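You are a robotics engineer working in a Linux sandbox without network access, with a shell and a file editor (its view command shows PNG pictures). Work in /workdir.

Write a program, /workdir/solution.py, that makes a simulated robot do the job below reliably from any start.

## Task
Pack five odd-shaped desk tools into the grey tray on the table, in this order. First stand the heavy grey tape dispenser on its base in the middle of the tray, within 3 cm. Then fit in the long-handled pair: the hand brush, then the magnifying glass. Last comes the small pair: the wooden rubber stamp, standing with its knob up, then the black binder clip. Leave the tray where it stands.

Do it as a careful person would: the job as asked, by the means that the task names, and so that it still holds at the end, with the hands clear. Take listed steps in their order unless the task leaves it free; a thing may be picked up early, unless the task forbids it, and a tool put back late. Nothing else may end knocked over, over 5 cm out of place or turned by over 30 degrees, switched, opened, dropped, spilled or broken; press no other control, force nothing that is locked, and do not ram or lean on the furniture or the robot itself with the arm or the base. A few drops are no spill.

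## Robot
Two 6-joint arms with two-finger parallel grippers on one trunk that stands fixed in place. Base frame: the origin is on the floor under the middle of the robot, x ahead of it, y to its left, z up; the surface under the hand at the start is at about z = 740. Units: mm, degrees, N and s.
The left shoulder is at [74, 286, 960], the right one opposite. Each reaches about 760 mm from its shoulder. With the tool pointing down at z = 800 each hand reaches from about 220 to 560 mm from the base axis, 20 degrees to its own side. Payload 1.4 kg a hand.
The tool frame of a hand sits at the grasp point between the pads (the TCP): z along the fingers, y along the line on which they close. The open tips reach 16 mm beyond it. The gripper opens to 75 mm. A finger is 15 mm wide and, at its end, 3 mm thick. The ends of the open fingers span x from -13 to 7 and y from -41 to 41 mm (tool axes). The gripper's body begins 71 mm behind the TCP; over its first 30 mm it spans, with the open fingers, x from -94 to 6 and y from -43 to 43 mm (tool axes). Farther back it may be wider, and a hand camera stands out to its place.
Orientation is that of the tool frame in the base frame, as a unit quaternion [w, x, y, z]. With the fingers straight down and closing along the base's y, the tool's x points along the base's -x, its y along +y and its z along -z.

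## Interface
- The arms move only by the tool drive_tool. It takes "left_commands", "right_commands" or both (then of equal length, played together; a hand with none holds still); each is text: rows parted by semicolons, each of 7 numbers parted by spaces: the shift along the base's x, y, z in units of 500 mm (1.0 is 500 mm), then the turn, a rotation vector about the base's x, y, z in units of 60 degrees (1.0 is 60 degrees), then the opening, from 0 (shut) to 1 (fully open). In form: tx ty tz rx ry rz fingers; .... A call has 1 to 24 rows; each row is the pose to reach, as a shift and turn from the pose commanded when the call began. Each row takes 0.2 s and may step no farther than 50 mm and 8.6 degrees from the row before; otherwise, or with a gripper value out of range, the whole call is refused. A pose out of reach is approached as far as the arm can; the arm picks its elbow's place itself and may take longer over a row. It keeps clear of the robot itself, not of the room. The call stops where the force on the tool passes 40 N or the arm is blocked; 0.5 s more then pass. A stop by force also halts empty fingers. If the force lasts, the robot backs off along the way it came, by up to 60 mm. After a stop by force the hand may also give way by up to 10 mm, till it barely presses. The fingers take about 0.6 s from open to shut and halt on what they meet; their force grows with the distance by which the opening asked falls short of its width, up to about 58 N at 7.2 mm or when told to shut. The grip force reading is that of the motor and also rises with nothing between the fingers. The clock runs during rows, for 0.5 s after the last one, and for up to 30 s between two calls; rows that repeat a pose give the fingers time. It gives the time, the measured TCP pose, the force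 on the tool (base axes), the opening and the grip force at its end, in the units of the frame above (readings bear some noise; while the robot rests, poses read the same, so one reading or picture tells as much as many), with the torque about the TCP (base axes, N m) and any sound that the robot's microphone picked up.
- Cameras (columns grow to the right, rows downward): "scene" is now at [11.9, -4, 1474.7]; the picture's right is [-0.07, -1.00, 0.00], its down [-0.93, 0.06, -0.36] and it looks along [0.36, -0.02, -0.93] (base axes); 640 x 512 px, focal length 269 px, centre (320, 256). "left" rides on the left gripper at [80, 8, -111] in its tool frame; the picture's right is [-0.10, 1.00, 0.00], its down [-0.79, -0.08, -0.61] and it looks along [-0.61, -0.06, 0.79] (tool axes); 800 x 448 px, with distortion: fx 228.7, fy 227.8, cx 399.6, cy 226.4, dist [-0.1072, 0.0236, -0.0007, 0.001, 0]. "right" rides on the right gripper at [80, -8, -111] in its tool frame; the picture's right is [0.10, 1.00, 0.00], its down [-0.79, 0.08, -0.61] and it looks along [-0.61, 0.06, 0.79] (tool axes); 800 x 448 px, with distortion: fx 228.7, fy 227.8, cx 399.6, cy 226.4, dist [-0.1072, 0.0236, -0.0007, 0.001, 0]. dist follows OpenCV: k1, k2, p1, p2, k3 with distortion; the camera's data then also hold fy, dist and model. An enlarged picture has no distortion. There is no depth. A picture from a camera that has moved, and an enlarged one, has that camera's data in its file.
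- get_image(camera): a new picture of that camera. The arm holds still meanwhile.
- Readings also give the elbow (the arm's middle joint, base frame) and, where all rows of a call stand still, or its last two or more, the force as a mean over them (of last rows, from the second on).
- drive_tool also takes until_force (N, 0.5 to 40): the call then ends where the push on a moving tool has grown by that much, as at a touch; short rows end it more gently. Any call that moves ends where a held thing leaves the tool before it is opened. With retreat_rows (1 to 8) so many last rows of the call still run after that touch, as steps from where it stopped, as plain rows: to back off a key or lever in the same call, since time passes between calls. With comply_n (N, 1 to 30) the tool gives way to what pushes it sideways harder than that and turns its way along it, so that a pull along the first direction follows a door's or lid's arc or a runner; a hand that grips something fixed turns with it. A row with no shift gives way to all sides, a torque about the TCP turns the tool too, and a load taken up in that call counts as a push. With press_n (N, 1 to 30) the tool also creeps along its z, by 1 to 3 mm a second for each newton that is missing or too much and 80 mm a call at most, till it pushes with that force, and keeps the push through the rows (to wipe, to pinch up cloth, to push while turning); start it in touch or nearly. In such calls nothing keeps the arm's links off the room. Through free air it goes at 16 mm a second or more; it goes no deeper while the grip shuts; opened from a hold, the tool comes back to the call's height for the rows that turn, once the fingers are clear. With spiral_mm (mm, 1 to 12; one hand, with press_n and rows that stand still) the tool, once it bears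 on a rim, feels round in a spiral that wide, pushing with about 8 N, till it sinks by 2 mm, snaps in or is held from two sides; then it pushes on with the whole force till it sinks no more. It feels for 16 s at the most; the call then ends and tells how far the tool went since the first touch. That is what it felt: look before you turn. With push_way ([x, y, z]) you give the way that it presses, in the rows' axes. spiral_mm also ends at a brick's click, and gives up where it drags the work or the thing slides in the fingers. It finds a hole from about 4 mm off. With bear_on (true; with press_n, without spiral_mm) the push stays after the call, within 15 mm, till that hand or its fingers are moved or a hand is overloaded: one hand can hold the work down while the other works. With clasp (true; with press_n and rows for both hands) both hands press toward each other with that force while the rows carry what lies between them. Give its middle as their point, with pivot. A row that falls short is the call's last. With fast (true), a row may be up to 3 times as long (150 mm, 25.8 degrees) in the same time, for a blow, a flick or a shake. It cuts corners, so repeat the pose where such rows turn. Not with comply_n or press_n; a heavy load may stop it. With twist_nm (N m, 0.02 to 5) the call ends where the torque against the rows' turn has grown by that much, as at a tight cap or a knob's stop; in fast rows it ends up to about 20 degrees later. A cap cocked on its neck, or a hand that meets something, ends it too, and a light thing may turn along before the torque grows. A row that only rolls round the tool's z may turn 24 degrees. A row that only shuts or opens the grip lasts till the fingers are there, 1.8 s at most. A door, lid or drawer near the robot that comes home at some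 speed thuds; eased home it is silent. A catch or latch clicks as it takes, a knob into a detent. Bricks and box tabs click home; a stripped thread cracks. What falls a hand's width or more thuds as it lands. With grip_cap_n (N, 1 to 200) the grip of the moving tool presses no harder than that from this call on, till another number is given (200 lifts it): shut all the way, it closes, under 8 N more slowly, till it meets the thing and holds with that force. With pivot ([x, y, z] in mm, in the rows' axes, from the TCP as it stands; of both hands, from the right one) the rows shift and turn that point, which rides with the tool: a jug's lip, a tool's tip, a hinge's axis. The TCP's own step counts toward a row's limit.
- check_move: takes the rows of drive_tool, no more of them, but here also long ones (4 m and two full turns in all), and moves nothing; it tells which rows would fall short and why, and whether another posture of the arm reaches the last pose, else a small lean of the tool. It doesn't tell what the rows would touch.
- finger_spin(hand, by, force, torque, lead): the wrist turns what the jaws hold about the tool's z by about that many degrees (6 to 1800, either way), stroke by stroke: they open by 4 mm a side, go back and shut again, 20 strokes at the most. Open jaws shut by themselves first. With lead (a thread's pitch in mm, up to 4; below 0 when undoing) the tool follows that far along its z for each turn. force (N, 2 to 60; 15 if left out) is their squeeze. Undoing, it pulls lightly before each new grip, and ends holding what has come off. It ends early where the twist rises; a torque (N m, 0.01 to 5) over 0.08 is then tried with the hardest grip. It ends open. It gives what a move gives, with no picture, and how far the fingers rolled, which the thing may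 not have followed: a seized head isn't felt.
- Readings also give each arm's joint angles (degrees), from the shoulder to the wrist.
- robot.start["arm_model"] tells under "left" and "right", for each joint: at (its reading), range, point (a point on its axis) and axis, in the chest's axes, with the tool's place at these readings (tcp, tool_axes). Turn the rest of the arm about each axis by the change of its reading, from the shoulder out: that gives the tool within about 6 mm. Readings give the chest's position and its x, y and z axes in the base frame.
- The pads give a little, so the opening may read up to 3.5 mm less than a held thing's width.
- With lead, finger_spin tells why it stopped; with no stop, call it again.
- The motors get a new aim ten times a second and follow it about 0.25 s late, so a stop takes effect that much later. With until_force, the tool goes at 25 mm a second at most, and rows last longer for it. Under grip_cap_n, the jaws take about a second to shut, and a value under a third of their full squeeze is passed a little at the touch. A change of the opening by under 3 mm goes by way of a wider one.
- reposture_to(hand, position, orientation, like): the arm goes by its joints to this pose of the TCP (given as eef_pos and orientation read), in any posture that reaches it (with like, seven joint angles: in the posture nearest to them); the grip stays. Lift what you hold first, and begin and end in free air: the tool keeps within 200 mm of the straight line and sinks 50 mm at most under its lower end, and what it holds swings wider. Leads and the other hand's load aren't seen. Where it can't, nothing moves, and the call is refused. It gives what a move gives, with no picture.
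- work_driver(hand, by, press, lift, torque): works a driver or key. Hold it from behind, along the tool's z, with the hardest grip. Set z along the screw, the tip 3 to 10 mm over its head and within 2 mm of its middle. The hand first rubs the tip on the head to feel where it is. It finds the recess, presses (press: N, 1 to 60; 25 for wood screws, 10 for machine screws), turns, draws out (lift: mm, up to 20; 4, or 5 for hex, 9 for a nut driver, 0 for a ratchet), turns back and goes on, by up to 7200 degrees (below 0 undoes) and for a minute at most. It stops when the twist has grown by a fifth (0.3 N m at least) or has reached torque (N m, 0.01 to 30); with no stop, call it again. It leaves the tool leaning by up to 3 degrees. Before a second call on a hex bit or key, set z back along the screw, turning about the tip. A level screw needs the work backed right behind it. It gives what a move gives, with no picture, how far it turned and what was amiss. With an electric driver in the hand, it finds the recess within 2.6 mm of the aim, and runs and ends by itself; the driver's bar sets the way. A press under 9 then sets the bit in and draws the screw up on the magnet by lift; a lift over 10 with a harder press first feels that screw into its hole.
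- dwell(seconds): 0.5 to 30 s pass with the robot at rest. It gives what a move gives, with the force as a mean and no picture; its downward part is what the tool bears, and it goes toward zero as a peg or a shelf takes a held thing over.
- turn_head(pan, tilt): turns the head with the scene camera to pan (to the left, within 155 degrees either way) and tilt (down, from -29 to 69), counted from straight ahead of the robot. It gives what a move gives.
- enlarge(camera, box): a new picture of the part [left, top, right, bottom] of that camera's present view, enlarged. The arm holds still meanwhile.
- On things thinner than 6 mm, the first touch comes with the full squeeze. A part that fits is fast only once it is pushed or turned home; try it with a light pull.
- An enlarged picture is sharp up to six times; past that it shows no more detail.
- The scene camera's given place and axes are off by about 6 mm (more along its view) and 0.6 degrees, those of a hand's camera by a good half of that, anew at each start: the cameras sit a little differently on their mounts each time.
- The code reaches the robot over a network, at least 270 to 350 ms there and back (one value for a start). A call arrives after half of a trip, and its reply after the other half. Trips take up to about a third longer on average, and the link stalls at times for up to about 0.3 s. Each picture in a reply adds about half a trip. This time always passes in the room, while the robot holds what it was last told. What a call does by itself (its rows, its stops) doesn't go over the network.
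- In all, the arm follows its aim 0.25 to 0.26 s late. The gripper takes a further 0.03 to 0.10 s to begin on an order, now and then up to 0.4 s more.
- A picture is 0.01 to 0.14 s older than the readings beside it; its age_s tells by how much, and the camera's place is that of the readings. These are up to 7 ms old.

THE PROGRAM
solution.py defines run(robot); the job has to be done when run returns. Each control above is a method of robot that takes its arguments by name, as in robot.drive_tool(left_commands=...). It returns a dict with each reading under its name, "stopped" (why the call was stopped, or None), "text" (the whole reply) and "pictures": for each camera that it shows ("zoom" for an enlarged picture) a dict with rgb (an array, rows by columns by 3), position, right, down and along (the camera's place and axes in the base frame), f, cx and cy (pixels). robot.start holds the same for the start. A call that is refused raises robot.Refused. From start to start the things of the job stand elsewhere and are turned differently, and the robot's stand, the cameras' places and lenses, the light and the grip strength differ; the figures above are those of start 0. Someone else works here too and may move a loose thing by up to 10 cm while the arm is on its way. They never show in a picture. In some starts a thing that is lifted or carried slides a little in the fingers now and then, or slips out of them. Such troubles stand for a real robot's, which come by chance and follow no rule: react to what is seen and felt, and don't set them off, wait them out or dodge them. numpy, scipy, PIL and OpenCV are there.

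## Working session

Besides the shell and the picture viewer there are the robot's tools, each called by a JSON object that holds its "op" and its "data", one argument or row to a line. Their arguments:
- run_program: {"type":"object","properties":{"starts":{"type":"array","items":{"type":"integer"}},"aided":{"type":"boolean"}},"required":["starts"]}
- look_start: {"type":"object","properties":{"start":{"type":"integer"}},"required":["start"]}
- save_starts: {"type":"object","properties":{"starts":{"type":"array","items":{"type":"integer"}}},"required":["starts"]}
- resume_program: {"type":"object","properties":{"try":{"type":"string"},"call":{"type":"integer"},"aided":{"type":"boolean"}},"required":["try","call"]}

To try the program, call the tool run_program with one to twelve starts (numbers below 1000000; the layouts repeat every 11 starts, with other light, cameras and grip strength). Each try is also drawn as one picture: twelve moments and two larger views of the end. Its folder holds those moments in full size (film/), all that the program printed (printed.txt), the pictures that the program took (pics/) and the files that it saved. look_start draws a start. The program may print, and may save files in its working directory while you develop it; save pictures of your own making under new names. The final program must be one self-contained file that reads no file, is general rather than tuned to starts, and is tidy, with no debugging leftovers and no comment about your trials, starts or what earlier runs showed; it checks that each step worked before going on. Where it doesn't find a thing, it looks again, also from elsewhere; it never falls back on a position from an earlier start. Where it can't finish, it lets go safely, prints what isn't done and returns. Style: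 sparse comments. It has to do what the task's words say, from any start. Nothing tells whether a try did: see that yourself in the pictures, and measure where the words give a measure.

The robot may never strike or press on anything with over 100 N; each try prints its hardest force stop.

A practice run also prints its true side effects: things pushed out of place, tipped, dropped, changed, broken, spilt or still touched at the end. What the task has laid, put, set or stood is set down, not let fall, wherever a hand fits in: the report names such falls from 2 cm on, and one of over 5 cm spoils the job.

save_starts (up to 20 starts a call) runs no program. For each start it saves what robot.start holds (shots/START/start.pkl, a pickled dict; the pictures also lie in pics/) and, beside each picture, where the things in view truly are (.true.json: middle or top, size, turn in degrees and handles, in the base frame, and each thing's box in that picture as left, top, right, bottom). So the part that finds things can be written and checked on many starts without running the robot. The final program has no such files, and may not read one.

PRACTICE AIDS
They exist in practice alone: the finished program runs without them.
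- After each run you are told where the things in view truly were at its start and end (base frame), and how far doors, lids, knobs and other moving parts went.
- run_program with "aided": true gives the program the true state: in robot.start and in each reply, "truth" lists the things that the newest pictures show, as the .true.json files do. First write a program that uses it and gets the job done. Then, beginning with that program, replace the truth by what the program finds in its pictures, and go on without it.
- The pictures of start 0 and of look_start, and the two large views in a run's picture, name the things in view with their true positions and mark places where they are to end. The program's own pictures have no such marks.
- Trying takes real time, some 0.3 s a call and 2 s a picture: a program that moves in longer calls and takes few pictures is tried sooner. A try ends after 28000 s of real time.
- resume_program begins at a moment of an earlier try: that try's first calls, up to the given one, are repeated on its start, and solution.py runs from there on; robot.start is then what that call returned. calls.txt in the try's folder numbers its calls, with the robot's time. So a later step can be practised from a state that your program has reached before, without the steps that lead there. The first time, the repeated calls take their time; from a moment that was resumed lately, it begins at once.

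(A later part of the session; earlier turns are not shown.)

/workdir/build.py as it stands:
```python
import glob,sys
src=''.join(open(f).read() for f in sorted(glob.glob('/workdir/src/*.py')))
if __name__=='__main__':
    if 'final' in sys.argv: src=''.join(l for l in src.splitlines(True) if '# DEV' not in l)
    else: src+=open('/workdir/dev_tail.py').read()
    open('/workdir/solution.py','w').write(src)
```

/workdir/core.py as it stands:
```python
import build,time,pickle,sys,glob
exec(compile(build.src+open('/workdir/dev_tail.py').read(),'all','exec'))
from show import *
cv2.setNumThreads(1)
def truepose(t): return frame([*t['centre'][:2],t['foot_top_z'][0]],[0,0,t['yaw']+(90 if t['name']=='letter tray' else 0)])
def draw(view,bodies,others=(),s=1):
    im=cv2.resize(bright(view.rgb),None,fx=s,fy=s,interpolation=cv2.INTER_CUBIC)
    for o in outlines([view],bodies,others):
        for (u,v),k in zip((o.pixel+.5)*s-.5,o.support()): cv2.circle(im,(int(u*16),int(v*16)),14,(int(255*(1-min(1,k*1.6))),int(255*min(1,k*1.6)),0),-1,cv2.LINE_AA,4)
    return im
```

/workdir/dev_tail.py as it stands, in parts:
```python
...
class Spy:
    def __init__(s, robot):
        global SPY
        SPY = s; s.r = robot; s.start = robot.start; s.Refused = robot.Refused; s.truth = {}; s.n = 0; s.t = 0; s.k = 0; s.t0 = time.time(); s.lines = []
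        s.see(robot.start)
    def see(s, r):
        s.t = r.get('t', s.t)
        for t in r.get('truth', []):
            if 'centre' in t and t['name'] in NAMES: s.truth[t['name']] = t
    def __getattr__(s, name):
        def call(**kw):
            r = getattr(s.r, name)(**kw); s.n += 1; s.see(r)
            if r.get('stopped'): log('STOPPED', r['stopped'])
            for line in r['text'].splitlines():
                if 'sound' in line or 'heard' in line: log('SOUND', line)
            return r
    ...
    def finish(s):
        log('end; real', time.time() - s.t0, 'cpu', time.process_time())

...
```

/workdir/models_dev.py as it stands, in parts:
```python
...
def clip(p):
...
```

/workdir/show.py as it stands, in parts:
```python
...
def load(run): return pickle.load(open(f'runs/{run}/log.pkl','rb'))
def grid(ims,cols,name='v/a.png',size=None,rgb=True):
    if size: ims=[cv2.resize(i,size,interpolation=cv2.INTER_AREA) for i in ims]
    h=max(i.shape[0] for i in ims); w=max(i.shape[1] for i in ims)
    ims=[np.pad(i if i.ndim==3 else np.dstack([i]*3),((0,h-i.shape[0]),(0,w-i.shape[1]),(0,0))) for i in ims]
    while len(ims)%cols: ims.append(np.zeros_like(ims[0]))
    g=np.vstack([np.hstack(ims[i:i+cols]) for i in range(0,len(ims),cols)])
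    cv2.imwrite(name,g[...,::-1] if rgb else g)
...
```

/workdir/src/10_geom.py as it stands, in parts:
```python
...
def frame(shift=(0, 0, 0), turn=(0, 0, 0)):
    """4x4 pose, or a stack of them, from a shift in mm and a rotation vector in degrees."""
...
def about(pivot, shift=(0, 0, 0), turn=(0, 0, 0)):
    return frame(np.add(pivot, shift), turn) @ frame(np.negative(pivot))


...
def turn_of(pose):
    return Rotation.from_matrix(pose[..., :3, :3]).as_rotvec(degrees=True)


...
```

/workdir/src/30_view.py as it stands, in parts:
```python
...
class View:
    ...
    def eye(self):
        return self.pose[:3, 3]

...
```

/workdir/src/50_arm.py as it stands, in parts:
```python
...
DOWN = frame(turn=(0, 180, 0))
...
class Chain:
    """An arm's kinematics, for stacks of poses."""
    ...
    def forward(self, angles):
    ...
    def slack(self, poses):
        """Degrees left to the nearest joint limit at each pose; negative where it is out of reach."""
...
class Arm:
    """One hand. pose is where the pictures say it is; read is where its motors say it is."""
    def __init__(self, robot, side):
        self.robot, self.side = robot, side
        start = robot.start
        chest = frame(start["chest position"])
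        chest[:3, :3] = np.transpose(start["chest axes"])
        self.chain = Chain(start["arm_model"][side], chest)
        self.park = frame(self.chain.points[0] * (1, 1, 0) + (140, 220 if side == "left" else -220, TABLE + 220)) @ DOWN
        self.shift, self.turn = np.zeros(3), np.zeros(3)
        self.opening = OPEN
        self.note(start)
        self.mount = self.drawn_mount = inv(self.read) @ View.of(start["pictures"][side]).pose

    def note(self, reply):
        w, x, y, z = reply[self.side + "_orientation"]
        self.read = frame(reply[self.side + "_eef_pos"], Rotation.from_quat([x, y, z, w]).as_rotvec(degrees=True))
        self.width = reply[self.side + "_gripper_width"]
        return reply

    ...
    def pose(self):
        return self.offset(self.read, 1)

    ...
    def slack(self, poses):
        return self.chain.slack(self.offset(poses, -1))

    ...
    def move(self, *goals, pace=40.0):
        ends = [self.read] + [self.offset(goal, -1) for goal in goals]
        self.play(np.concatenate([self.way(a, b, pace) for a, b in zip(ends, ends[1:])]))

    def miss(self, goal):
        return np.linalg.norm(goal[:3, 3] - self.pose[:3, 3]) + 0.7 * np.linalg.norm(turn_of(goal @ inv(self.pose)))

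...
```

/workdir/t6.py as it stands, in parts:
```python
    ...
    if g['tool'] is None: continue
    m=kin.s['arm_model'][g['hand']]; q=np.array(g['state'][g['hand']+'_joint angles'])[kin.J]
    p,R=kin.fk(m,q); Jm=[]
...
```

```bash
cd /workdir && grep -v -e creep runs/009_start4/log.txt | grep -v -e 'find magn' -e 'find rubb' -e 'find bind' -e 'find hand' | cut -c1-175 | head -52
```

```text
[6 6s] tray 0.31
[6 6s] crate 0.27 [ 691.8 -299.8  739.6] 90.85
[7 6s] find tape dispenser 0.67 [ 105. -380.   -0.] yaw -90 tilt 0 | true [ 106. -379.   36.] yaw -90 tilt 0
[12 6s] mount left [-3.5  3.2  1.6 -0.  -0.  -0.1] 0.58
[13 6s] observe left [-4.8 -0.8  0.1 -0.8  0.7 -0.1] 0.31 {'tape ': ((0.31), 1457), 'hand ': ((0.38), 583), 'magni': ((0.57), 189), 'rubbe': ((0.26), 28), 'binde': ((0.12), 18
[14 6s] mount right [ 1.5 -0.9 -4.3  0.  -0.  -0. ] 0.69
[15 6s] observe right [-14.3   0.1   0.9  -3.1   0.1  -5. ] 0.35 {'tape ': ((0.33), 651), 'hand ': ((0.33), 808), 'magni': ((0.51), 468), 'rubbe': ((0.22), 193), 'binde': ((0.
[15 6s] plan tape dispenser right 4.79 (c4.7 p[ 527.1 -372.8  761.9] yaw91 lean0 roll0 open65 tilt-8) (c4.8 p[424.8  -9.4 766. ] yaw90 lean0 roll0 open75 tilt0) [  6. -15.   4
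[17 44s] observe right [-1.7  4.   0.   1.8 -0.5 -0.3] 0.50 {'tape ': ((0.54), 1209), 'hand ': (0.0, 0), 'magni': (0.0, 0), 'rubbe': ((0.41), 320), 'binde': ((0.15), 34)}
[21 49s] observe right [-0.1  0.2 -0.2 -0.2  0.2  0. ] 0.51 {'tape ': ((0.54), 1189), 'hand ': (0.0, 0), 'magni': (0.0, 0), 'rubbe': ((0.43), 351), 'binde': ((0.23), 11)}
[29 60s] at grasp [-0.5 -5.  -4.1] [ 0.8 -0.   0.1]
[33 66s] find tape dispenser 0.76 [ 101.9 -380.1   -0.1] yaw -90 tilt 0 | true [ 103. -379.   36.] yaw -90 tilt 0
[33 66s] plan tape dispenser right 2.70 (c2.6 p[ 522.4 -374.1  761.8] yaw90 lean0 roll0 open69 tilt-8) (c2.7 p[424.8  -9.4 766. ] yaw90 lean0 roll0 open75 tilt0) [  6. -15.   
[35 75s] observe right [-0.6  0.4  0.2 -0.9 -0.7 -0.1] 0.46 {'tape ': ((0.51), 1207), 'hand ': (0.0, 0), 'magni': (0.0, 0), 'rubbe': ((0.43), 318), 'binde': ((0.08), 56)}
[39 79s] observe right [ 1.2 -0.9 -0.   0.8  0.5  0.1] 0.51 {'tape ': ((0.54), 1193), 'hand ': (0.0, 0), 'magni': (0.0, 0), 'rubbe': ((0.42), 347), 'binde': ((0.21), 13)}
[48 92s] at grasp [ 0.7 -6.3 -3.7] [ 1.2 -0.  -0. ]
[52 98s] find tape dispenser 0.77 [  99.2 -379.9   -0.2] yaw -90 tilt 0 | true [ 100. -379.   36.] yaw -90 tilt 0
[52 98s] plan tape dispenser right 2.00 (c1.9 p[ 519.7 -374.   761.8] yaw90 lean0 roll0 open75 tilt-8) (c2.0 p[424.8  -9.4 766. ] yaw90 lean0 roll0 open75 tilt0) [  6. -15.   
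[54 106s] observe right [-1.3  1.8 -0.2 -0.8 -0.4  0.4] 0.44 {'tape ': ((0.51), 1203), 'hand ': (0.0, 0), 'magni': (0.0, 0), 'rubbe': ((0.43), 321), 'binde': ((0.11), 79)}
[58 111s] observe right [ 0.7 -1.8 -0.1  0.2  0.1 -0.5] 0.51 {'tape ': ((0.54), 1195), 'hand ': (0.0, 0), 'magni': (0.0, 0), 'rubbe': ((0.45), 345), 'binde': ((0.08), 34)}
[70 127s] at grasp [-0.  -5.1 -3.9] [ 0.9 -0.1  0.1]
[74 133s] find tape dispenser 0.74 [  97.8 -379.7   -0.2] yaw -90 tilt 1 | true [  99. -379.   36.] yaw -90 tilt 0
[74 133s] plan tape dispenser right 1.51 (c1.4 p[ 518.3 -373.9  761.8] yaw90 lean1 roll0 open75 tilt-8) (c1.5 p[424.8  -9.4 766. ] yaw90 lean0 roll0 open75 tilt0) [  6. -15.  
[76 141s] observe right [-1.   1.5 -0.  -0.2 -0.3  0.1] 0.45 {'tape ': ((0.51), 1247), 'hand ': (0.0, 0), 'magni': (0.0, 0), 'rubbe': ((0.43), 328), 'binde': ((0.17), 93)}
[80 146s] observe right [ 0.7 -1.1 -0.2 -0.1  0.2 -0.2] 0.51 {'tape ': ((0.54), 1191), 'hand ': (0.0, 0), 'magni': (0.0, 0), 'rubbe': ((0.46), 344), 'binde': ((0.05), 38)}
[88 157s] at grasp [ 0.4 -7.3 -3.1] [ 1.6 -0.1  0. ]
[92 163s] find tape dispenser 0.73 [  94.7 -379.3   -0.1] yaw -90 tilt 1 | true [  96. -379.   36.] yaw -90 tilt 0
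[92 163s] plan tape dispenser right 1.21 (c1.1 p[ 515.3 -373.5  761.8] yaw91 lean1 roll1 open75 tilt-8) (c1.2 p[424.8  -9.4 766. ] yaw90 lean0 roll0 open75 tilt0) [  6. -15.  
[94 171s] observe right [-1.5  1.2  0.2 -0.  -0.6  0. ] 0.45 {'tape ': ((0.51), 1250), 'hand ': (0.0, 0), 'magni': (0.0, 0), 'rubbe': ((0.44), 319), 'binde': ((0.13), 145)}
[100 178s] observe right [ 0.8 -2.1  0.2  0.2  0.4 -0.2] 0.52 {'tape ': ((0.55), 1194), 'hand ': (0.0, 0), 'magni': (0.0, 0), 'rubbe': ((0.46), 338), 'binde': ((0.07), 51)}
[109 191s] at grasp [ 0.5 -4.9 -2.9] [ 1.  -0.  -0.1]
[110 192s] grip 58.00 56.60
[115 201s] held [ 0.3 -0.  -0.3 -0.7 -4.2  0.1] 0.54
[115 201s] observe right [-1.8 10.7  3.4 -0.1  0.9  0.7] 0.38 {'hand ': (0.0, 0), 'magni': (0.0, 0), 'rubbe': (0.0, 0), 'binde': (0.0, 0)}
[122 210s] held [ 0.1  0.1 -0.2  0.2  0.2 -0.6] 0.52
[122 210s] observe right [-1.5  1.1  0.5 -0.4 -0.1  0.5] 0.49 {'hand ': (0.0, 0), 'magni': (0.0, 0), 'rubbe': (0.0, 0), 'binde': (0.0, 0)}
[128 219s] down 7.12 0.60
[129 220s] down 6.97 0.30
[130 221s] down 6.76 0.20
[131 222s] down 6.33 0.50
[132 223s] down 5.68 0.80
[137 232s] find tape dispenser 0.81 [  3.  -17.6   4.1] yaw -90 tilt 0 | true [  3. -18.  40.] yaw -90 tilt 0
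[137 232s] plan hand brush left 7.04 (c1.5 p[354.8 190.1 801.9] yaw-0 lean0 roll0 open39 tilt0) (c7.0 p[397.4 102.1 806. ] yaw-5 lean0 roll0 open39 tilt0) [21. 87.  4.] -4.75
[139 240s] observe left [-0.1  8.3 -1.3 -0.3  0.8 -0.7] 0.36 {'tape ': ((0.34), 1196), 'hand ': ((0.32), 749), 'magni': ((0.58), 721), 'rubbe': ((0.51), 130), 'binde': ((0.18)
[142 244s] observe left [-0.4  1.2  1.1 -0.   0.   0.1] 0.41 {'tape ': ((0.37), 1201), 'hand ': ((0.32), 610), 'magni': ((0.54), 677), 'rubbe': (0.0, 0), 'binde': ((0.23), 170
[147 252s] at grasp [-1.2  0.  -1.1] [ 0.   0.  -0.3]
[148 253s] grip 21.70 21.34
[152 258s] held [ 2.4  0.6  2.6 -0.7 -3.3  0.8] 0.54
[152 258s] observe left [-1.3 -2.9 -1.4 -0.2 -0.3  0. ] 0.37 {'tape ': ((0.36), 1247), 'magni': ((0.59), 831), 'rubbe': ((0.51), 377), 'binde': ((0.23), 125)}
[156 265s] held [ 0.5  0.1  0.7  0.5 -1.3 -0.2] 0.51
[156 265s] observe left [-0.5  1.3  1.  -0.1  0.1  0.4] 0.42 {'tape ': ((0.44), 1045), 'magni': ((0.54), 854), 'rubbe': ((0.55), 65), 'binde': ((0.23), 85)}
[158 269s] down 9.51 1.20
```

```bash
cd /workdir && ls runs/009_start4/film; python - <<'E'
import cv2,glob
from show import *
ims=[cv2.imread(f'runs/009_start4/o{n:03d}.jpg') for n in (17,21)]+[cv2.imread(f'runs/009_start1/o{n:03d}.jpg') for n in (56,68,91,94)]
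grid(ims,2,rgb=False)
E
sed -n '/^\[68 /,/^\[83 /p' runs/009_start1/log.txt | grep down
```

```text
00_0s.png
01_25s.png
02_44s.png
03_75s.png
04_94s.png
05_127s.png
06_150s.png
07_192s.png
08_228s.png
09_283s.png
10_332s.png
11_400s.png
[72 127s] down 11.83 0.20
[73 128s] down 11.31 0.60
[74 129s] down 8.46 3.20
[75 130s] down 6.78 1.50
[76 131s] down 2.98 3.80
[77 132s] down 1.52 1.50
[78 133s] down 0.63 1.00
```

View /workdir/v/a.png

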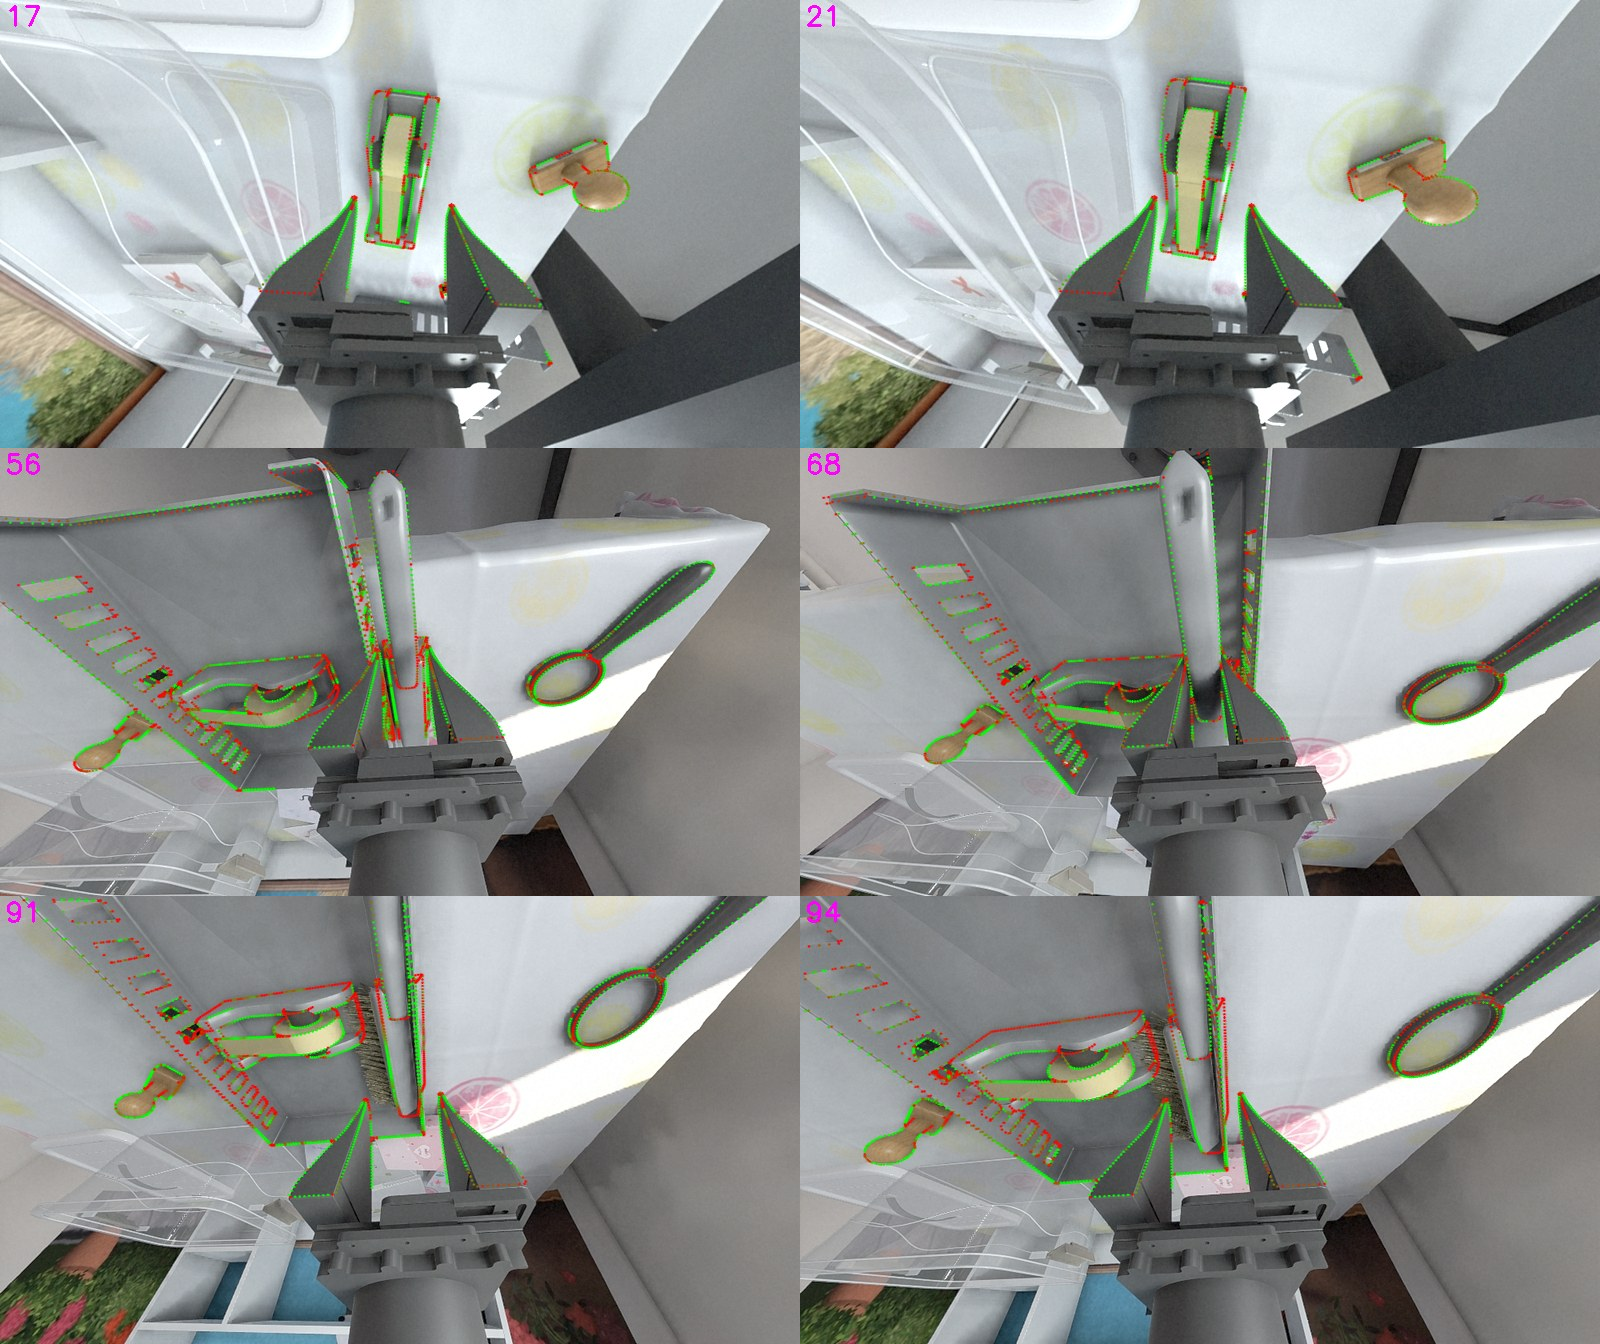

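```bash
cd /workdir && cat > solution.py <<'E'
import numpy as np
def run(robot):
    s=robot.start
    def show(tag,r): print(tag,r['left_eef_pos'],r['left_orientation'],r['left_ft_force'],r['left_gripper_width'],[ (t['centre'],t.get('tilt')) for t in r.get('truth',[]) if t['name']=='hand brush' and 'centre' in t])
    def pic(): 
        r=robot.enlarge(camera='left',box=[200,50,600,336]); print('   ',[ (t['centre'],t.get('tilt')) for t in r.get('truth',[]) if t['name']=='hand brush' and 'centre' in t])
    show('start',s); pic()
    o=39.3/75
    show('open',robot.drive_tool(left_commands='; '.join([f'0 0 0 0 0 0 {o}']*3))); pic()
    for i in range(4):
        show('up',robot.drive_tool(left_commands=f'0 0 {11.1/500} 0 0 0 {o}')); pic()
E
```

```text
(no output)
```

{"op": "resume_program", "data": {
  "try": "009_start1",
  "call": 78,
  "aided": true
}}

```text
start 1: the program ran to its end; ended at 142 s after 11 calls; force stops 0; side effects: none; picture: runs/010_start1/film.png
truly, at the start (base frame, mm): tape dispenser middle [515.0, -421.0, 776.0], turned -90.0 degrees; letter tray top [460.0, -33.0, 744.0], turned -90.0 degrees; hand brush middle [438.0, 124.0, 779.0], turned 0.0 degrees; magnifying glass middle [457.0, 347.0, 749.0], turned -31.0 degrees; rubber stamp middle [527.0, -297.0, 779.0], turned -60.0 degrees; binder clip middle [462.0, -203.0, 748.0], turned -143.0 degrees; letter tray middle [460.0, -33.0, 772.0], turned -90.0 degrees; pink notebook cover middle [704.0, 87.0, 785.0], turned to -0.0 degrees (shut 0.0, open 185.0); pink notebook middle [704.0, 89.0, 771.0], turned 4.0 degrees
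truly, at the end (base frame, mm): tape dispenser middle [464.0, -46.0, 780.0], turned 90.0 degrees; letter tray top [460.0, -33.0, 744.0], turned -90.0 degrees; hand brush middle [451.0, 55.0, 783.0], turned 0.0 degrees; magnifying glass middle [457.0, 347.0, 749.0], turned -31.0 degrees; rubber stamp middle [527.0, -297.0, 779.0], turned -60.0 degrees; binder clip middle [462.0, -203.0, 748.0], turned -143.0 degrees; letter tray middle [460.0, -33.0, 772.0], turned -90.0 degrees; pink notebook cover middle [704.0, 87.0, 785.0], turned to -0.0 degrees (shut 0.0, open 185.0); pink notebook middle [704.0, 89.0, 771.0], turned 4.0 degrees; lilac notebook cover middle [750.0, -101.0, 778.0], turned to -0.0 degrees (shut 0.0, open 185.0); lilac notebook middle [752.0, -100.0, 764.0], turned -111.0 degrees; left box latch middle [734.0, -163.0, 876.0], turned to 120.0 degrees (shut 0.0, open 120.0)
truly, parts that move: pink notebook cover turns from 0 (shut) to 185 (open) degrees: -0 at the start, -0 to -0 on the way, -0 at the end; right box latch turns from 0 (shut) to 120 (open) degrees: 120 at the start, 120 to 120 on the way, 120 at the end; left box latch turns from 0 (shut) to 120 (open) degrees: 120 at the start, 120 to 120 on the way, 120 at the end; lilac notebook cover turns from 0 (shut) to 185 (open) degrees: -0 at the start, -0 to -0 on the way, -0 at the end; four-sticker case lid turns from 0 (shut) to 175 (open) degrees: -0 at the start, -0 to -0 on the way, -0 at the end
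start [406.2, 52.8, 808.4] [-0.051, -0.006, 0.996, -0.078] [-0.4, -0.8, 7.4] 21.6 [([449.0, 49.0, 785.0], 7)]
    [([449.0, 49.0, 785.0], 7)]
open [394.1, 57.4, 793.7] [-0.081, -0.01, 0.994, -0.068] [-0.2, -0.6, 2.9] 39.7 [([451.0, 53.0, 783.0], 6)]
    [([451.0, 53.0, 783.0], 6)]
up [393.1, 58.8, 795.0] [-0.085, -0.011, 0.994, -0.067] [2.1, -2.5, -0.8] 39.7 [([451.0, 55.0, 783.0], 0)]
    [([451.0, 55.0, 783.0], 0)]
up [387.8, 61.0, 800.0] [-0.097, -0.014, 0.993, -0.061] [2.1, -1.2, -2.9] 39.7 [([451.0, 55.0, 783.0], 0)]
    [([451.0, 55.0, 783.0], 0)]
up [383.7, 63.9, 812.3] [-0.106, -0.015, 0.993, -0.056] [-4.5, 0.9, -1.4] 39.7 [([451.0, 55.0, 783.0], 0)]
    [([451.0, 55.0, 783.0], 0)]
up [384.3, 63.7, 823.3] [-0.107, -0.016, 0.993, -0.055] [-2.7, 0.6, -1.9] 39.7 [([451.0, 55.0, 783.0], 0)]
    [([451.0, 55.0, 783.0], 0)]
```

```bash
cd /workdir
python - <<'E'
p='dev_tail.py'; s=open(p).read()
s=s.replace("""            r = getattr(s.r, name)(**kw); s.n += 1; s.see(r)
""","""            r = getattr(s.r, name)(**kw); s.n += 1; s.see(r)
            pickle.dump((s.n, name, kw, {k: v for k, v in r.items() if k not in ('pictures', 'text', 'truth')}), open('calls.pkl', 'ab'))
""")
s=s.replace("""        s.see(robot.start)
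""","""        s.see(robot.start)
        pickle.dump((0, 'start', {}, {k: v for k, v in robot.start.items() if k not in ('pictures', 'text', 'truth')}), open('calls.pkl', 'ab'))
""")
open(p,'w').write(s)
E
python build.py && cat >> solution.py <<'E'

def run(robot):
    robot = Spy(robot); rng = np.random.default_rng(1)
    arms = [Arm(robot, s) for s in ('left', 'right')]
    for arm in arms: arm.move(arm.park)
    for arm, sg in zip(arms, (1, -1)):
        def step(d, t=(0, 0, 0), pace=12):
            n = int(max(np.linalg.norm(d) / pace, np.linalg.norm(t) / 4)) + 1
            robot_rows = '; '.join(' '.join(f'{v:.5f}' for v in [*(np.array(d) * (i + 1) / n / 500), *(np.array(t) * (i + 1) / n / 60), 1]) for i in range(n))
            arm.note(robot.drive_tool(**{arm.side + '_commands': robot_rows}))
        for x, y, yaw in ((300, 30, 0), (470, 40, -70), (420, 400, 70)):
            arm.move(frame((x, sg * y, 950), (0, 0, sg * yaw)) @ DOWN)
            for z in (-40, -10, -5, 10, 10, 10, 25): step((0, 0, z))
            arm.note(robot.dwell(seconds=2))
            for k in range(14):
                d, t = rng.normal(size=3) * (14, 14, 10), rng.normal(size=3) * 4
                if k % 2: d, t = -last[0], -last[1]
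                last = d, t
                step(d, t, pace=(6, 12, 30)[k % 3])
            arm.note(robot.dwell(seconds=2))
        arm.move(arm.park)
    robot.finish()
E
```

```text
(no output)
```

{"op": "run_program", "data": {
  "starts": [1,4,7],
  "aided": true
}}

```text
start 1: the program ran to its end; ended at 223 s after 148 calls; force stops 0; side effects: none; picture: runs/011_start1/film.png
truly, at the start (base frame, mm): tape dispenser middle [515.0, -421.0, 776.0], turned -90.0 degrees; letter tray top [460.0, -33.0, 744.0], turned -90.0 degrees; hand brush middle [438.0, 124.0, 779.0], turned 0.0 degrees; magnifying glass middle [457.0, 347.0, 749.0], turned -31.0 degrees; rubber stamp middle [527.0, -297.0, 779.0], turned -60.0 degrees; binder clip middle [462.0, -203.0, 748.0], turned -143.0 degrees; letter tray middle [460.0, -33.0, 772.0], turned -90.0 degrees; pink notebook cover middle [704.0, 87.0, 785.0], turned to -0.0 degrees (shut 0.0, open 185.0); pink notebook middle [704.0, 89.0, 771.0], turned 4.0 degrees
truly, at the end (base frame, mm): tape dispenser middle [515.0, -421.0, 776.0], turned -90.0 degrees; letter tray top [460.0, -33.0, 744.0], turned -90.0 degrees; hand brush middle [438.0, 124.0, 779.0], turned 0.0 degrees; magnifying glass middle [457.0, 347.0, 749.0], turned -31.0 degrees; rubber stamp middle [527.0, -297.0, 779.0], turned -60.0 degrees; binder clip middle [462.0, -203.0, 748.0], turned -143.0 degrees
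truly, parts that move: pink notebook cover turns from 0 (shut) to 185 (open) degrees: -0 at the start, -0 to -0 on the way, -0 at the end; left box latch turns from 0 (shut) to 120 (open) degrees: 120 at the start, 120 to 120 on the way, 120 at the end; lilac notebook cover turns from 0 (shut) to 185 (open) degrees: -0 at the start, -0 to -0 on the way, -0 at the end; right box latch turns from 0 (shut) to 120 (open) degrees: 120 at the start, 120 to 120 on the way, 120 at the end

start 4: the program ran to its end; ended at 238 s after 148 calls; force stops 0; side effects: none; picture: runs/011_start4/film.png
truly, at the start (base frame, mm): tape dispenser middle [516.0, -362.0, 776.0], turned -90.0 degrees; letter tray top [410.0, 17.0, 744.0], turned -90.0 degrees; hand brush middle [388.0, 195.0, 779.0], turned 0.0 degrees; magnifying glass middle [466.0, 372.0, 749.0], turned 153.0 degrees; rubber stamp middle [348.0, -391.0, 779.0], turned 38.0 degrees; binder clip middle [400.0, -166.0, 748.0], turned 112.0 degrees; letter tray middle [410.0, 17.0, 772.0], turned -90.0 degrees
truly, at the end (base frame, mm): tape dispenser middle [516.0, -362.0, 776.0], turned -90.0 degrees; letter tray top [410.0, 17.0, 744.0], turned -90.0 degrees; hand brush middle [388.0, 195.0, 779.0], turned 0.0 degrees; magnifying glass middle [466.0, 372.0, 749.0], turned 153.0 degrees; rubber stamp middle [348.0, -391.0, 779.0], turned 38.0 degrees; binder clip middle [400.0, -166.0, 748.0], turned 112.0 degrees
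truly, parts that move: pink notebook cover turns from 0 (shut) to 185 (open) degrees: -0 at the start, -0 to -0 on the way, -0 at the end; left box latch turns from 0 (shut) to 120 (open) degrees: 120 at the start, 120 to 120 on the way, 120 at the end; lilac notebook cover turns from 0 (shut) to 185 (open) degrees: -0 at the start, -0 to -0 on the way, -0 at the end; four-sticker case lid turns from 0 (shut) to 175 (open) degrees: -0 at the start, -0 to -0 on the way, -0 at the end; flowered notebook cover turns from 0 (shut) to 185 (open) degrees: -0 at the start, -0 to -0 on the way, -0 at the end; right box latch turns from 0 (shut) to 120 (open) degrees: 120 at the start, 120 to 120 on the way, 120 at the end

start 7: the program ran to its end; ended at 226 s after 148 calls; force stops 0; side effects: none; picture: runs/011_start7/film.png
truly, at the start (base frame, mm): tape dispenser middle [506.0, -257.0, 776.0], turned -90.0 degrees; letter tray top [460.0, -33.0, 744.0], turned -90.0 degrees; hand brush middle [438.0, 145.0, 779.0], turned 0.0 degrees; magnifying glass middle [576.0, 317.0, 749.0], turned 121.0 degrees; rubber stamp middle [444.0, -385.0, 779.0], turned 106.0 degrees; binder clip middle [427.0, -224.0, 748.0], turned -123.0 degrees; letter tray middle [460.0, -33.0, 772.0], turned -90.0 degrees; pink notebook cover middle [704.0, 87.0, 785.0], turned to -0.0 degrees (shut 0.0, open 185.0); pink notebook middle [704.0, 89.0, 771.0], turned 4.0 degrees
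truly, at the end (base frame, mm): tape dispenser middle [506.0, -257.0, 776.0], turned -90.0 degrees; letter tray top [460.0, -33.0, 744.0], turned -90.0 degrees; hand brush middle [438.0, 145.0, 779.0], turned 0.0 degrees; magnifying glass middle [576.0, 317.0, 749.0], turned 121.0 degrees; rubber stamp middle [444.0, -385.0, 779.0], turned 106.0 degrees; binder clip middle [427.0, -224.0, 748.0], turned -123.0 degrees
truly, parts that move: pink notebook cover turns from 0 (shut) to 185 (open) degrees: -0 at the start, -0 to -0 on the way, -0 at the end; left box latch turns from 0 (shut) to 120 (open) degrees: 120 at the start, 120 to 120 on the way, 120 at the end; lilac notebook cover turns from 0 (shut) to 185 (open) degrees: -0 at the start, -0 to -0 on the way, -0 at the end; right box latch turns from 0 (shut) to 120 (open) degrees: 120 at the start, 120 to 120 on the way, 120 at the end
```

```bash
cd /workdir && cat > f1.py <<'E'
from core import *
def calls(run):
    f=open(f'runs/{run}/calls.pkl','rb'); out=[]
    while True:
        try: out.append(pickle.load(f))
        except EOFError: return out
def rd(r,side):
    w,x,y,z=r[side+'_orientation']; return frame(r[side+'_eef_pos'],Rotation.from_quat([x,y,z,w]).as_rotvec(degrees=True))
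def ik(ch,pose,q):
    q=np.array(q,float)[None]
    for _ in range(10):
        now,J=ch.forward(q); miss=np.c_[pose[None,:3,3]-now[:,:3,3],3*turn_of(pose[None,:3,:3]@np.swapaxes(now[:,:3,:3],1,2))]
        q=q+np.linalg.solve(J@np.swapaxes(J,1,2)+1e-4*np.eye(6),J@miss[...,None])[...,0]
    return q[0]
def series(run,side):
    C=calls(run); st=C[0][3]; chest=frame(st['chest position']); chest[:3,:3]=np.transpose(st['chest axes']); ch=Chain(st['arm_model'][side],chest)
    cmd=rd(st,side); rows=[]; live=[0,1,3,4,5,6]
    for n,name,kw,r in C:
        if side+'_eef_pos' not in r: continue
        if side+'_commands' in kw:
            v=np.array(kw[side+'_commands'].split(';')[-1].split(),float)
            cmd=about(cmd[:3,3],v[:3]*500,v[3:6]*60)@cmd
        elif name not in('dwell','start'): continue
        q=np.array(r[side+'_joint angles'])[live]
        rows.append((n,name,ik(ch,cmd,q),ik(ch,rd(r,side),q),q,r[side+'_ft_force'],cmd[:3,3]-rd(r,side)[:3,3]))
    return rows,ch
if __name__=='__main__':
    R,ch=series(sys.argv[1],sys.argv[2]); print(ch.low,ch.high)
    for a,b in list(zip(R,R[1:]))[:int(sys.argv[3])]:
        print(b[0],b[1][:2],'dq',b[3]-a[3],'e',np.array2string(b[2]-b[3],precision=2,floatmode='fixed'),'F',np.array(b[5]),'ex',b[6])
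E
OMP_NUM_THREADS=1 python f1.py 011_start1 left 30
```

```text
[-148.  -88.   24.  -88.    2. -118.] [173. 118. 175.  88. 178. 118.]
1 dr dq [-85.2 -20.8  26.3  -5.4   0.1 -84.8] e [-0.19  0.80 -0.97  0.21 -0.48 -0.53] F [-2.8 -5.4 -3. ] ex [2.7 2.7 0.3]
3 dr dq [ 92.7  23.2 -27.4   3.2  -0.9  92.2] e [ 0.21  0.72 -0.73  0.64  0.35  0.09] F [-6.3  6.7 -3.8] ex [-0.  -0.4 -1.3]
4 dr dq [ 0.2  0.9  6.9 -7.9  0.   0.1] e [ 0.01  0.70  0.15 -0.21  0.35  0.00] F [-0.5  0.3  2.5] ex [ 0.4  1.  -5. ]
5 dr dq [ 0.   0.5  1.7 -2.2  0.   0. ] e [ 0.00  0.64  0.08 -0.08  0.35  0.00] F [ 0.7 -0.6  1.4] ex [ 0.2  1.2 -4.3]
6 dr dq [ 0.   0.3  0.6 -0.9  0.   0. ] e [-0.02  0.62  0.26 -0.25  0.35 -0.02] F [-0.3  1.2  1.1] ex [ 0.1  1.5 -5. ]
7 dr dq [-0.  -0.1 -0.6  1.5  0.  -0. ] e [-0.01  0.23 -0.77  0.37  0.32 -0.02] F [-0.7  1.2 -1.8] ex [ 2.3 -0.7  1.6]
8 dr dq [ 0.  -0.1 -1.7  2.   0.   0. ] e [-0.03 -0.09 -0.77  0.53  0.31 -0.03] F [-4.   5.1 -1.4] ex [ 2.  -0.3  3.6]
9 dr dq [-0.1  0.1 -1.7  2.1 -0.1  0.1] e [ 0.03 -0.46 -0.86  0.57  0.38 -0.08] F [-0.5  0.2 -2.5] ex [ 2.1 -0.6  6.1]
10 dr dq [-0.  -0.3 -5.   5.5  0.1 -0.2] e [ 0.08 -0.55 -0.99  0.56  0.29  0.08] F [ 0.  -0.1 -2.1] ex [ 1.8 -1.2  7.2]
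11 dw dq [ 0.  -0.  -0.  -0.   0.1  0. ] e [ 0.05 -0.51 -0.98  0.59  0.21  0.05] F [ 1.  -0.1 -1.8] ex [ 1.6 -1.1  7. ]
12 dr dq [-4.3 -2.   1.9 -1.  -5.6 -2.2] e [-0.28 -0.32 -0.18  0.17 -0.53 -0.51] F [ 0.5 -1.2  0.4] ex [0.4 0.4 3. ]
13 dr dq [ 4.1  0.6 -2.1  1.1  5.3  2. ] e [ 0.24  0.92 -0.79  0.50  0.51  0.24] F [-4.4  4.6 -2.5] ex [ 0.8 -0.9 -2.4]
14 dr dq [ 2.3  0.6 -0.4  1.   1.9  0.9] e [ 0.02  0.90 -0.07  0.42  0.21  0.24] F [-1.7  1.8  1.4] ex [-0.9  1.3 -4.8]
15 dr dq [-1.8  0.1  0.  -0.3 -1.  -0.4] e [-0.30  0.27 -0.44 -0.22 -0.42 -0.30] F [-5.7  4.  -3.6] ex [ 2.6 -1.3  0.2]
16 dr dq [ 5.4 -1.7  3.7 -2.7 -1.9  6.2] e [ 0.23 -0.55 -0.02  0.03 -0.21  0.32] F [ 2.2 -1.4  0.3] ex [-1.6 -1.6  3.4]
17 dr dq [-5.8  0.7 -2.9  1.6  1.  -6.2] e [ 0.06  1.25 -1.33  0.80  0.43 -0.29] F [-5.6  5.  -2.8] ex [ 2.2 -0.6 -2. ]
18 dr dq [ 4.7  0.5 -1.5 -1.1  3.8  1.5] e [ 0.27  0.63 -0.67 -0.16  0.56  0.25] F [-4.9  6.5 -3. ] ex [ 2.2 -2.8 -1.3]
19 dr dq [-4.3  0.1  0.3  1.6 -2.7 -1.2] e [-0.37  0.64 -0.18  0.37 -0.63 -0.59] F [-2.  -0.6 -0.7] ex [-0.1  1.3 -2.6]
20 dr dq [-3.9  0.1  0.2  0.7 -4.7 -5.9] e [-0.39  0.53 -0.40  0.10 -0.40 -0.55] F [-4.7  4.2 -2.3] ex [ 2.   0.5 -1.3]
21 dr dq [ 3.3 -0.1  0.1 -0.5  3.6  5.1] e [ 0.21  0.67 -0.48  0.20  0.42  0.21] F [ 2.4 -1.3  2. ] ex [ 0.7 -0.9 -2.2]
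22 dr dq [-1.6 -1.   5.4 -5.6 -3.1 -3.4] e [-0.21 -0.70  0.05 -0.02 -0.44 -0.20] F [ 5.4 -6.7  2.2] ex [0.2 0.  4.2]
23 dr dq [ 1.5  0.6 -4.8  4.9  3.   3.1] e [ 0.30  1.08 -1.12  0.91  0.45  0.41] F [-2.8  4.5 -2.2] ex [ 0.1 -1.2 -1.8]
24 dr dq [ 2.3 -0.1  0.9  1.8  3.6 -3.2] e [ 0.13 -0.43 -0.29  0.48  0.39 -0.19] F [-0.2  0.8 -1.6] ex [-0.3  0.9  3.7]
25 dr dq [-1.7  0.3 -1.1 -0.8 -2.8  3.3] e [-0.23  0.95 -0.87 -0.07 -0.32  0.34] F [-3.9  2.5 -0.7] ex [ 3.3 -2.6 -2.1]
26 dw dq [-0.  0. -0.  0. -0. -0.] e [-0.22  0.93 -0.84 -0.08 -0.32  0.35] F [-3.2  2.7 -1.1] ex [ 3.2 -2.6 -2.1]
27 dr dq [ -4.7  21.3 -34.5  12.5  -0.4 -38.4] e [ -3.27  35.39 -64.27  30.33  -0.01 -38.00] F [-6.5  4.9 -1.2] ex [86.5  2.  -3.8]
28 dr dq [ 0.  -0.1 10.9 -9.6 -0.1  0. ] e [  -3.29   59.64 -117.29   57.88    0.09  -38.02] F [ 8.9 -7.   1.7] ex [86.7  2.4  1.9]
29 dr dq [-0.  -0.   2.6 -2.3  0.  -0. ] e [ -3.11  85.00 -99.40  14.39   0.07 -37.87] F [ 5.6 -5.5  1.1] ex [87.4  1.4  2.7]
30 dr dq [ 0.  -0.1  1.3 -1.3  0.   0. ] e [   -3.16 -1250.96  2571.67 -1320.91     0.04   -37.96] F [ 5.  -4.7  0. ] ex [87.3  1.4  2.8]
31 dr dq [-0.   0.1 -1.7  1.8  0.  -0. ] e [ -3.22   9.41 -15.90   6.33  -0.00 -37.98] F [-1.8  0.2 -3. ] ex [87.4  0.8  6.2]
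```

```bash
cd /workdir && cat > f2.py <<'E'
from f1 import *
np.set_printoptions(precision=2)
for run in ('011_start1','011_start4','011_start7'):
  for side in ('left','right'):
    C=calls(run); st=C[0][3]; chest=frame(st['chest position']); chest[:3,:3]=np.transpose(st['chest axes']); ch=Chain(st['arm_model'][side],chest)
    prev=st; rows=[]; live=[0,1,3,4,5,6]
    for n,name,kw,r in C[1:]:
        if side+'_commands' in kw:
            v=np.array(kw[side+'_commands'].split(';')[-1].split(),float)
            a=rd(prev,side); q0=ik(ch,a,np.array(prev[side+'_joint angles'])[live]); q1=ik(ch,rd(r,side),q0)
            want=ik(ch,about(a[:3,3],v[:3]*500,v[3:6]*60)@a,q1)
            rows.append((n,want-q0,q1-q0,np.linalg.norm(v[:3]*500)<70 and q0[2]>40 and q1[2]>40,q0))
        if side+'_eef_pos' in r: prev=r
    B=[[] for _ in range(6)]; S=[[] for _ in range(6)]
    for a,b in zip(rows,rows[1:]):
        if not(a[3] and b[3]): continue
        for j in range(6):
            if abs(a[2][j])>.5 and abs(b[2][j])>.5:
                short=(b[1][j]-b[2][j])*np.sign(b[2][j])
                (B if a[2][j]*b[2][j]<0 else S)[j].append(short)
    print(run,side,'b',np.array([np.median(x)/2 if x else np.nan for x in B]),'sd',np.array([np.std(x)/2 if x else np.nan for x in B]),'same sd',np.array([np.std(x) if x else np.nan for x in S]),[len(x) for x in B])
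E
OMP_NUM_THREADS=1 python f2.py; grep -h -i -e 'short' -e 'reach' runs/011_start1/*.txt | head -3
```

```text
011_start1 left b [0.26 0.73 0.39 0.32 0.41 0.34] sd [0.07 0.15 0.17 0.12 0.09 0.1 ] same sd [0.14 1.   1.15 0.83 0.25 0.04] [17, 16, 25, 25, 17, 20]
011_start1 right b [0.22 0.74 0.53 0.39 0.33 0.29] sd [0.08 0.16 0.24 0.26 0.09 0.1 ] same sd [0.   1.17 1.1  0.28 0.22 0.14] [22, 24, 29, 32, 23, 21]
011_start4 left b [0.2  0.67 0.36 0.26 0.34 0.29] sd [0.05 0.12 0.22 0.16 0.08 0.11] same sd [0.09 0.81 1.15 0.58 0.11 0.15] [17, 16, 25, 23, 16, 22]
011_start4 right b [0.25 0.72 0.41 0.32 0.34 0.33] sd [0.06 0.11 0.18 0.24 0.09 0.12] same sd [0.04 1.1  1.15 0.29 0.26 0.2 ] [24, 24, 33, 32, 23, 21]
011_start7 left b [0.21 0.84 0.45 0.37 0.35 0.26] sd [0.06 0.14 0.18 0.59 0.11 0.15] same sd [0.08 0.95 0.89 1.27 0.19 0.05] [17, 15, 25, 26, 19, 22]
011_start7 right b [0.25 0.73 0.45 0.37 0.3  0.24] sd [0.07 0.12 0.23 0.2  0.08 0.1 ] same sd [0.05 1.02 1.   0.94 0.14 0.1 ] [24, 24, 31, 32, 25, 21]
```

```bash
cd /workdir && OMP_NUM_THREADS=1 python - <<'E'
from f1 import *
C=calls('011_start1')
for n in (26,27,28): print(n,C[n][2].get('left_commands','')[-300:],{k:v for k,v in C[n][3].items() if 'right' not in k and 'chest' not in k})
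R,ch=series('011_start1','left')
print(ch.slack(np.array([frame((x,40,950),(0,0,-70))@DOWN for x in (300,340,380,400,420,440,470)])))
E
cat runs/011_start1/log.txt; sed -n 25,29p runs/011_start1/calls.txt
```

```text
26  {'stopped': None, 't': 41.1, 'left_eef_pos': [299.5, 35.3, 952.4], 'left_orientation': [0.005, 0.008, 1.0, -0.001], 'left_ft_force': [-3.2, 2.7, -1.1], 'left_mean force': [-3.75, 2.93, -1.17], 'left_wrist_torque': [0.04, 0.04, -0.02], 'left_gripper_width': 75.0, 'left_gripper_force': 0.0, 'left_joint angles': [43.2, 25.5, 0.0, 79.4, 74.5, 90.3, 42.4], 'left_elbow': [157.0, 208.2, 1198.0], 'head pan, tilt': [9.8, 55.0]}
27 00000; 0.18944 0.00522 -0.00267 0.00284 0.00473 -0.63966 1.00000; 0.22733 0.00627 -0.00320 0.00381 0.00548 -0.76759 1.00000; 0.26522 0.00731 -0.00373 0.00491 0.00614 -0.89552 1.00000; 0.30311 0.00836 -0.00427 0.00613 0.00670 -1.02345 1.00000; 0.34100 0.00940 -0.00480 0.00749 0.00715 -1.15138 1.00000 {'stopped': None, 't': 42.9, 'left_eef_pos': [386.7, 35.4, 951.7], 'left_orientation': [0.009, 0.298, 0.954, -0.004], 'left_ft_force': [-6.5, 4.9, -1.2], 'left_wrist_torque': [0.0, -0.03, 0.02], 'left_gripper_width': 75.0, 'left_gripper_force': 0.1, 'left_joint angles': [38.6, 47.0, 0.0, 44.8, 87.2, 89.9, 3.8], 'left_elbow': [226.9, 167.1, 1140.2], 'left hand out of reach, approached as far as the arm can': 'row 5 (row 5: joint 4 at its end (1 is at the shoulder); short by 10.0 mm and 4.0 degrees)', "left joints allow a turn about the tool's z of": [120.0, -110.0], 'head pan, tilt': [9.8, 55.0]}
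28 0.00000 0.00000 -0.02000 0.00000 0.00000 0.00000 1.00000; 0.00000 0.00000 -0.04000 0.00000 0.00000 0.00000 1.00000; 0.00000 0.00000 -0.06000 0.00000 0.00000 0.00000 1.00000; 0.00000 0.00000 -0.08000 0.00000 0.00000 0.00000 1.00000 {'stopped': None, 't': 44.5, 'left_eef_pos': [386.5, 35.0, 906.0], 'left_orientation': [-0.001, 0.298, 0.954, -0.001], 'left_ft_force': [8.9, -7.0, 1.7], 'left_wrist_torque': [0.07, 0.06, 0.02], 'left_gripper_width': 75.0, 'left_gripper_force': 0.0, 'left_joint angles': [38.6, 46.8, 0.0, 55.7, 77.5, 89.9, 3.9], 'left_elbow': [225.9, 167.0, 1141.1], "left joints allow a turn about the tool's z of": [120.0, -110.0], 'head pan, tilt': [9.8, 55.0]}
[  12.6    8.8    3.    -3.8  -47.7  -60.5 -117. ]
[148 223s] end; real 123.75 cpu 0.88
25 38.3 s drive_tool
26 41.1 s dwell
27 42.9 s drive_tool
28 44.5 s drive_tool
29 45.5 s drive_tool
```

```bash
cd /workdir
cat > solution.py <<'E'
import numpy as np
def run(robot):
    r=robot.dwell(seconds=1)
    print({k:v for k,v in r.items() if k.startswith('right')})
    robot.enlarge(camera='right',box=[0,0,800,448])
    robot.enlarge(camera='scene',box=[380,200,520,312])
    # look at the right hand from the left one
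    def go(d,t,n): return robot.drive_tool(left_commands='; '.join(' '.join(f'{v:.4f}' for v in [*(np.array(d)*(i+1)/n/500),*(np.array(t)*(i+1)/n/60),1]) for i in range(n)))
    go((250,-330,0),(0,0,0),12); go((60,-60,0),(0,0,80),11); r=go((0,-60,-30),(-35,0,0),6)
    print(r['left_eef_pos'],r['left_orientation'])
    p=robot.get_image(camera='left')['pictures']['left']
    d=np.array([530,-362,860])-p['position']; z=d@p['along']; x,y=d@p['right']/z,d@p['down']/z; k=1-.107*(x*x+y*y)
    u,v=400+228*x*k,226+228*y*k; print(u,v)
    u,v=np.clip(u,90,710),np.clip(v,60,388)
    robot.enlarge(camera='left',box=[int(u-90),int(v-60),int(u+90),int(v+60)])
E
```

```text
(no output)
```

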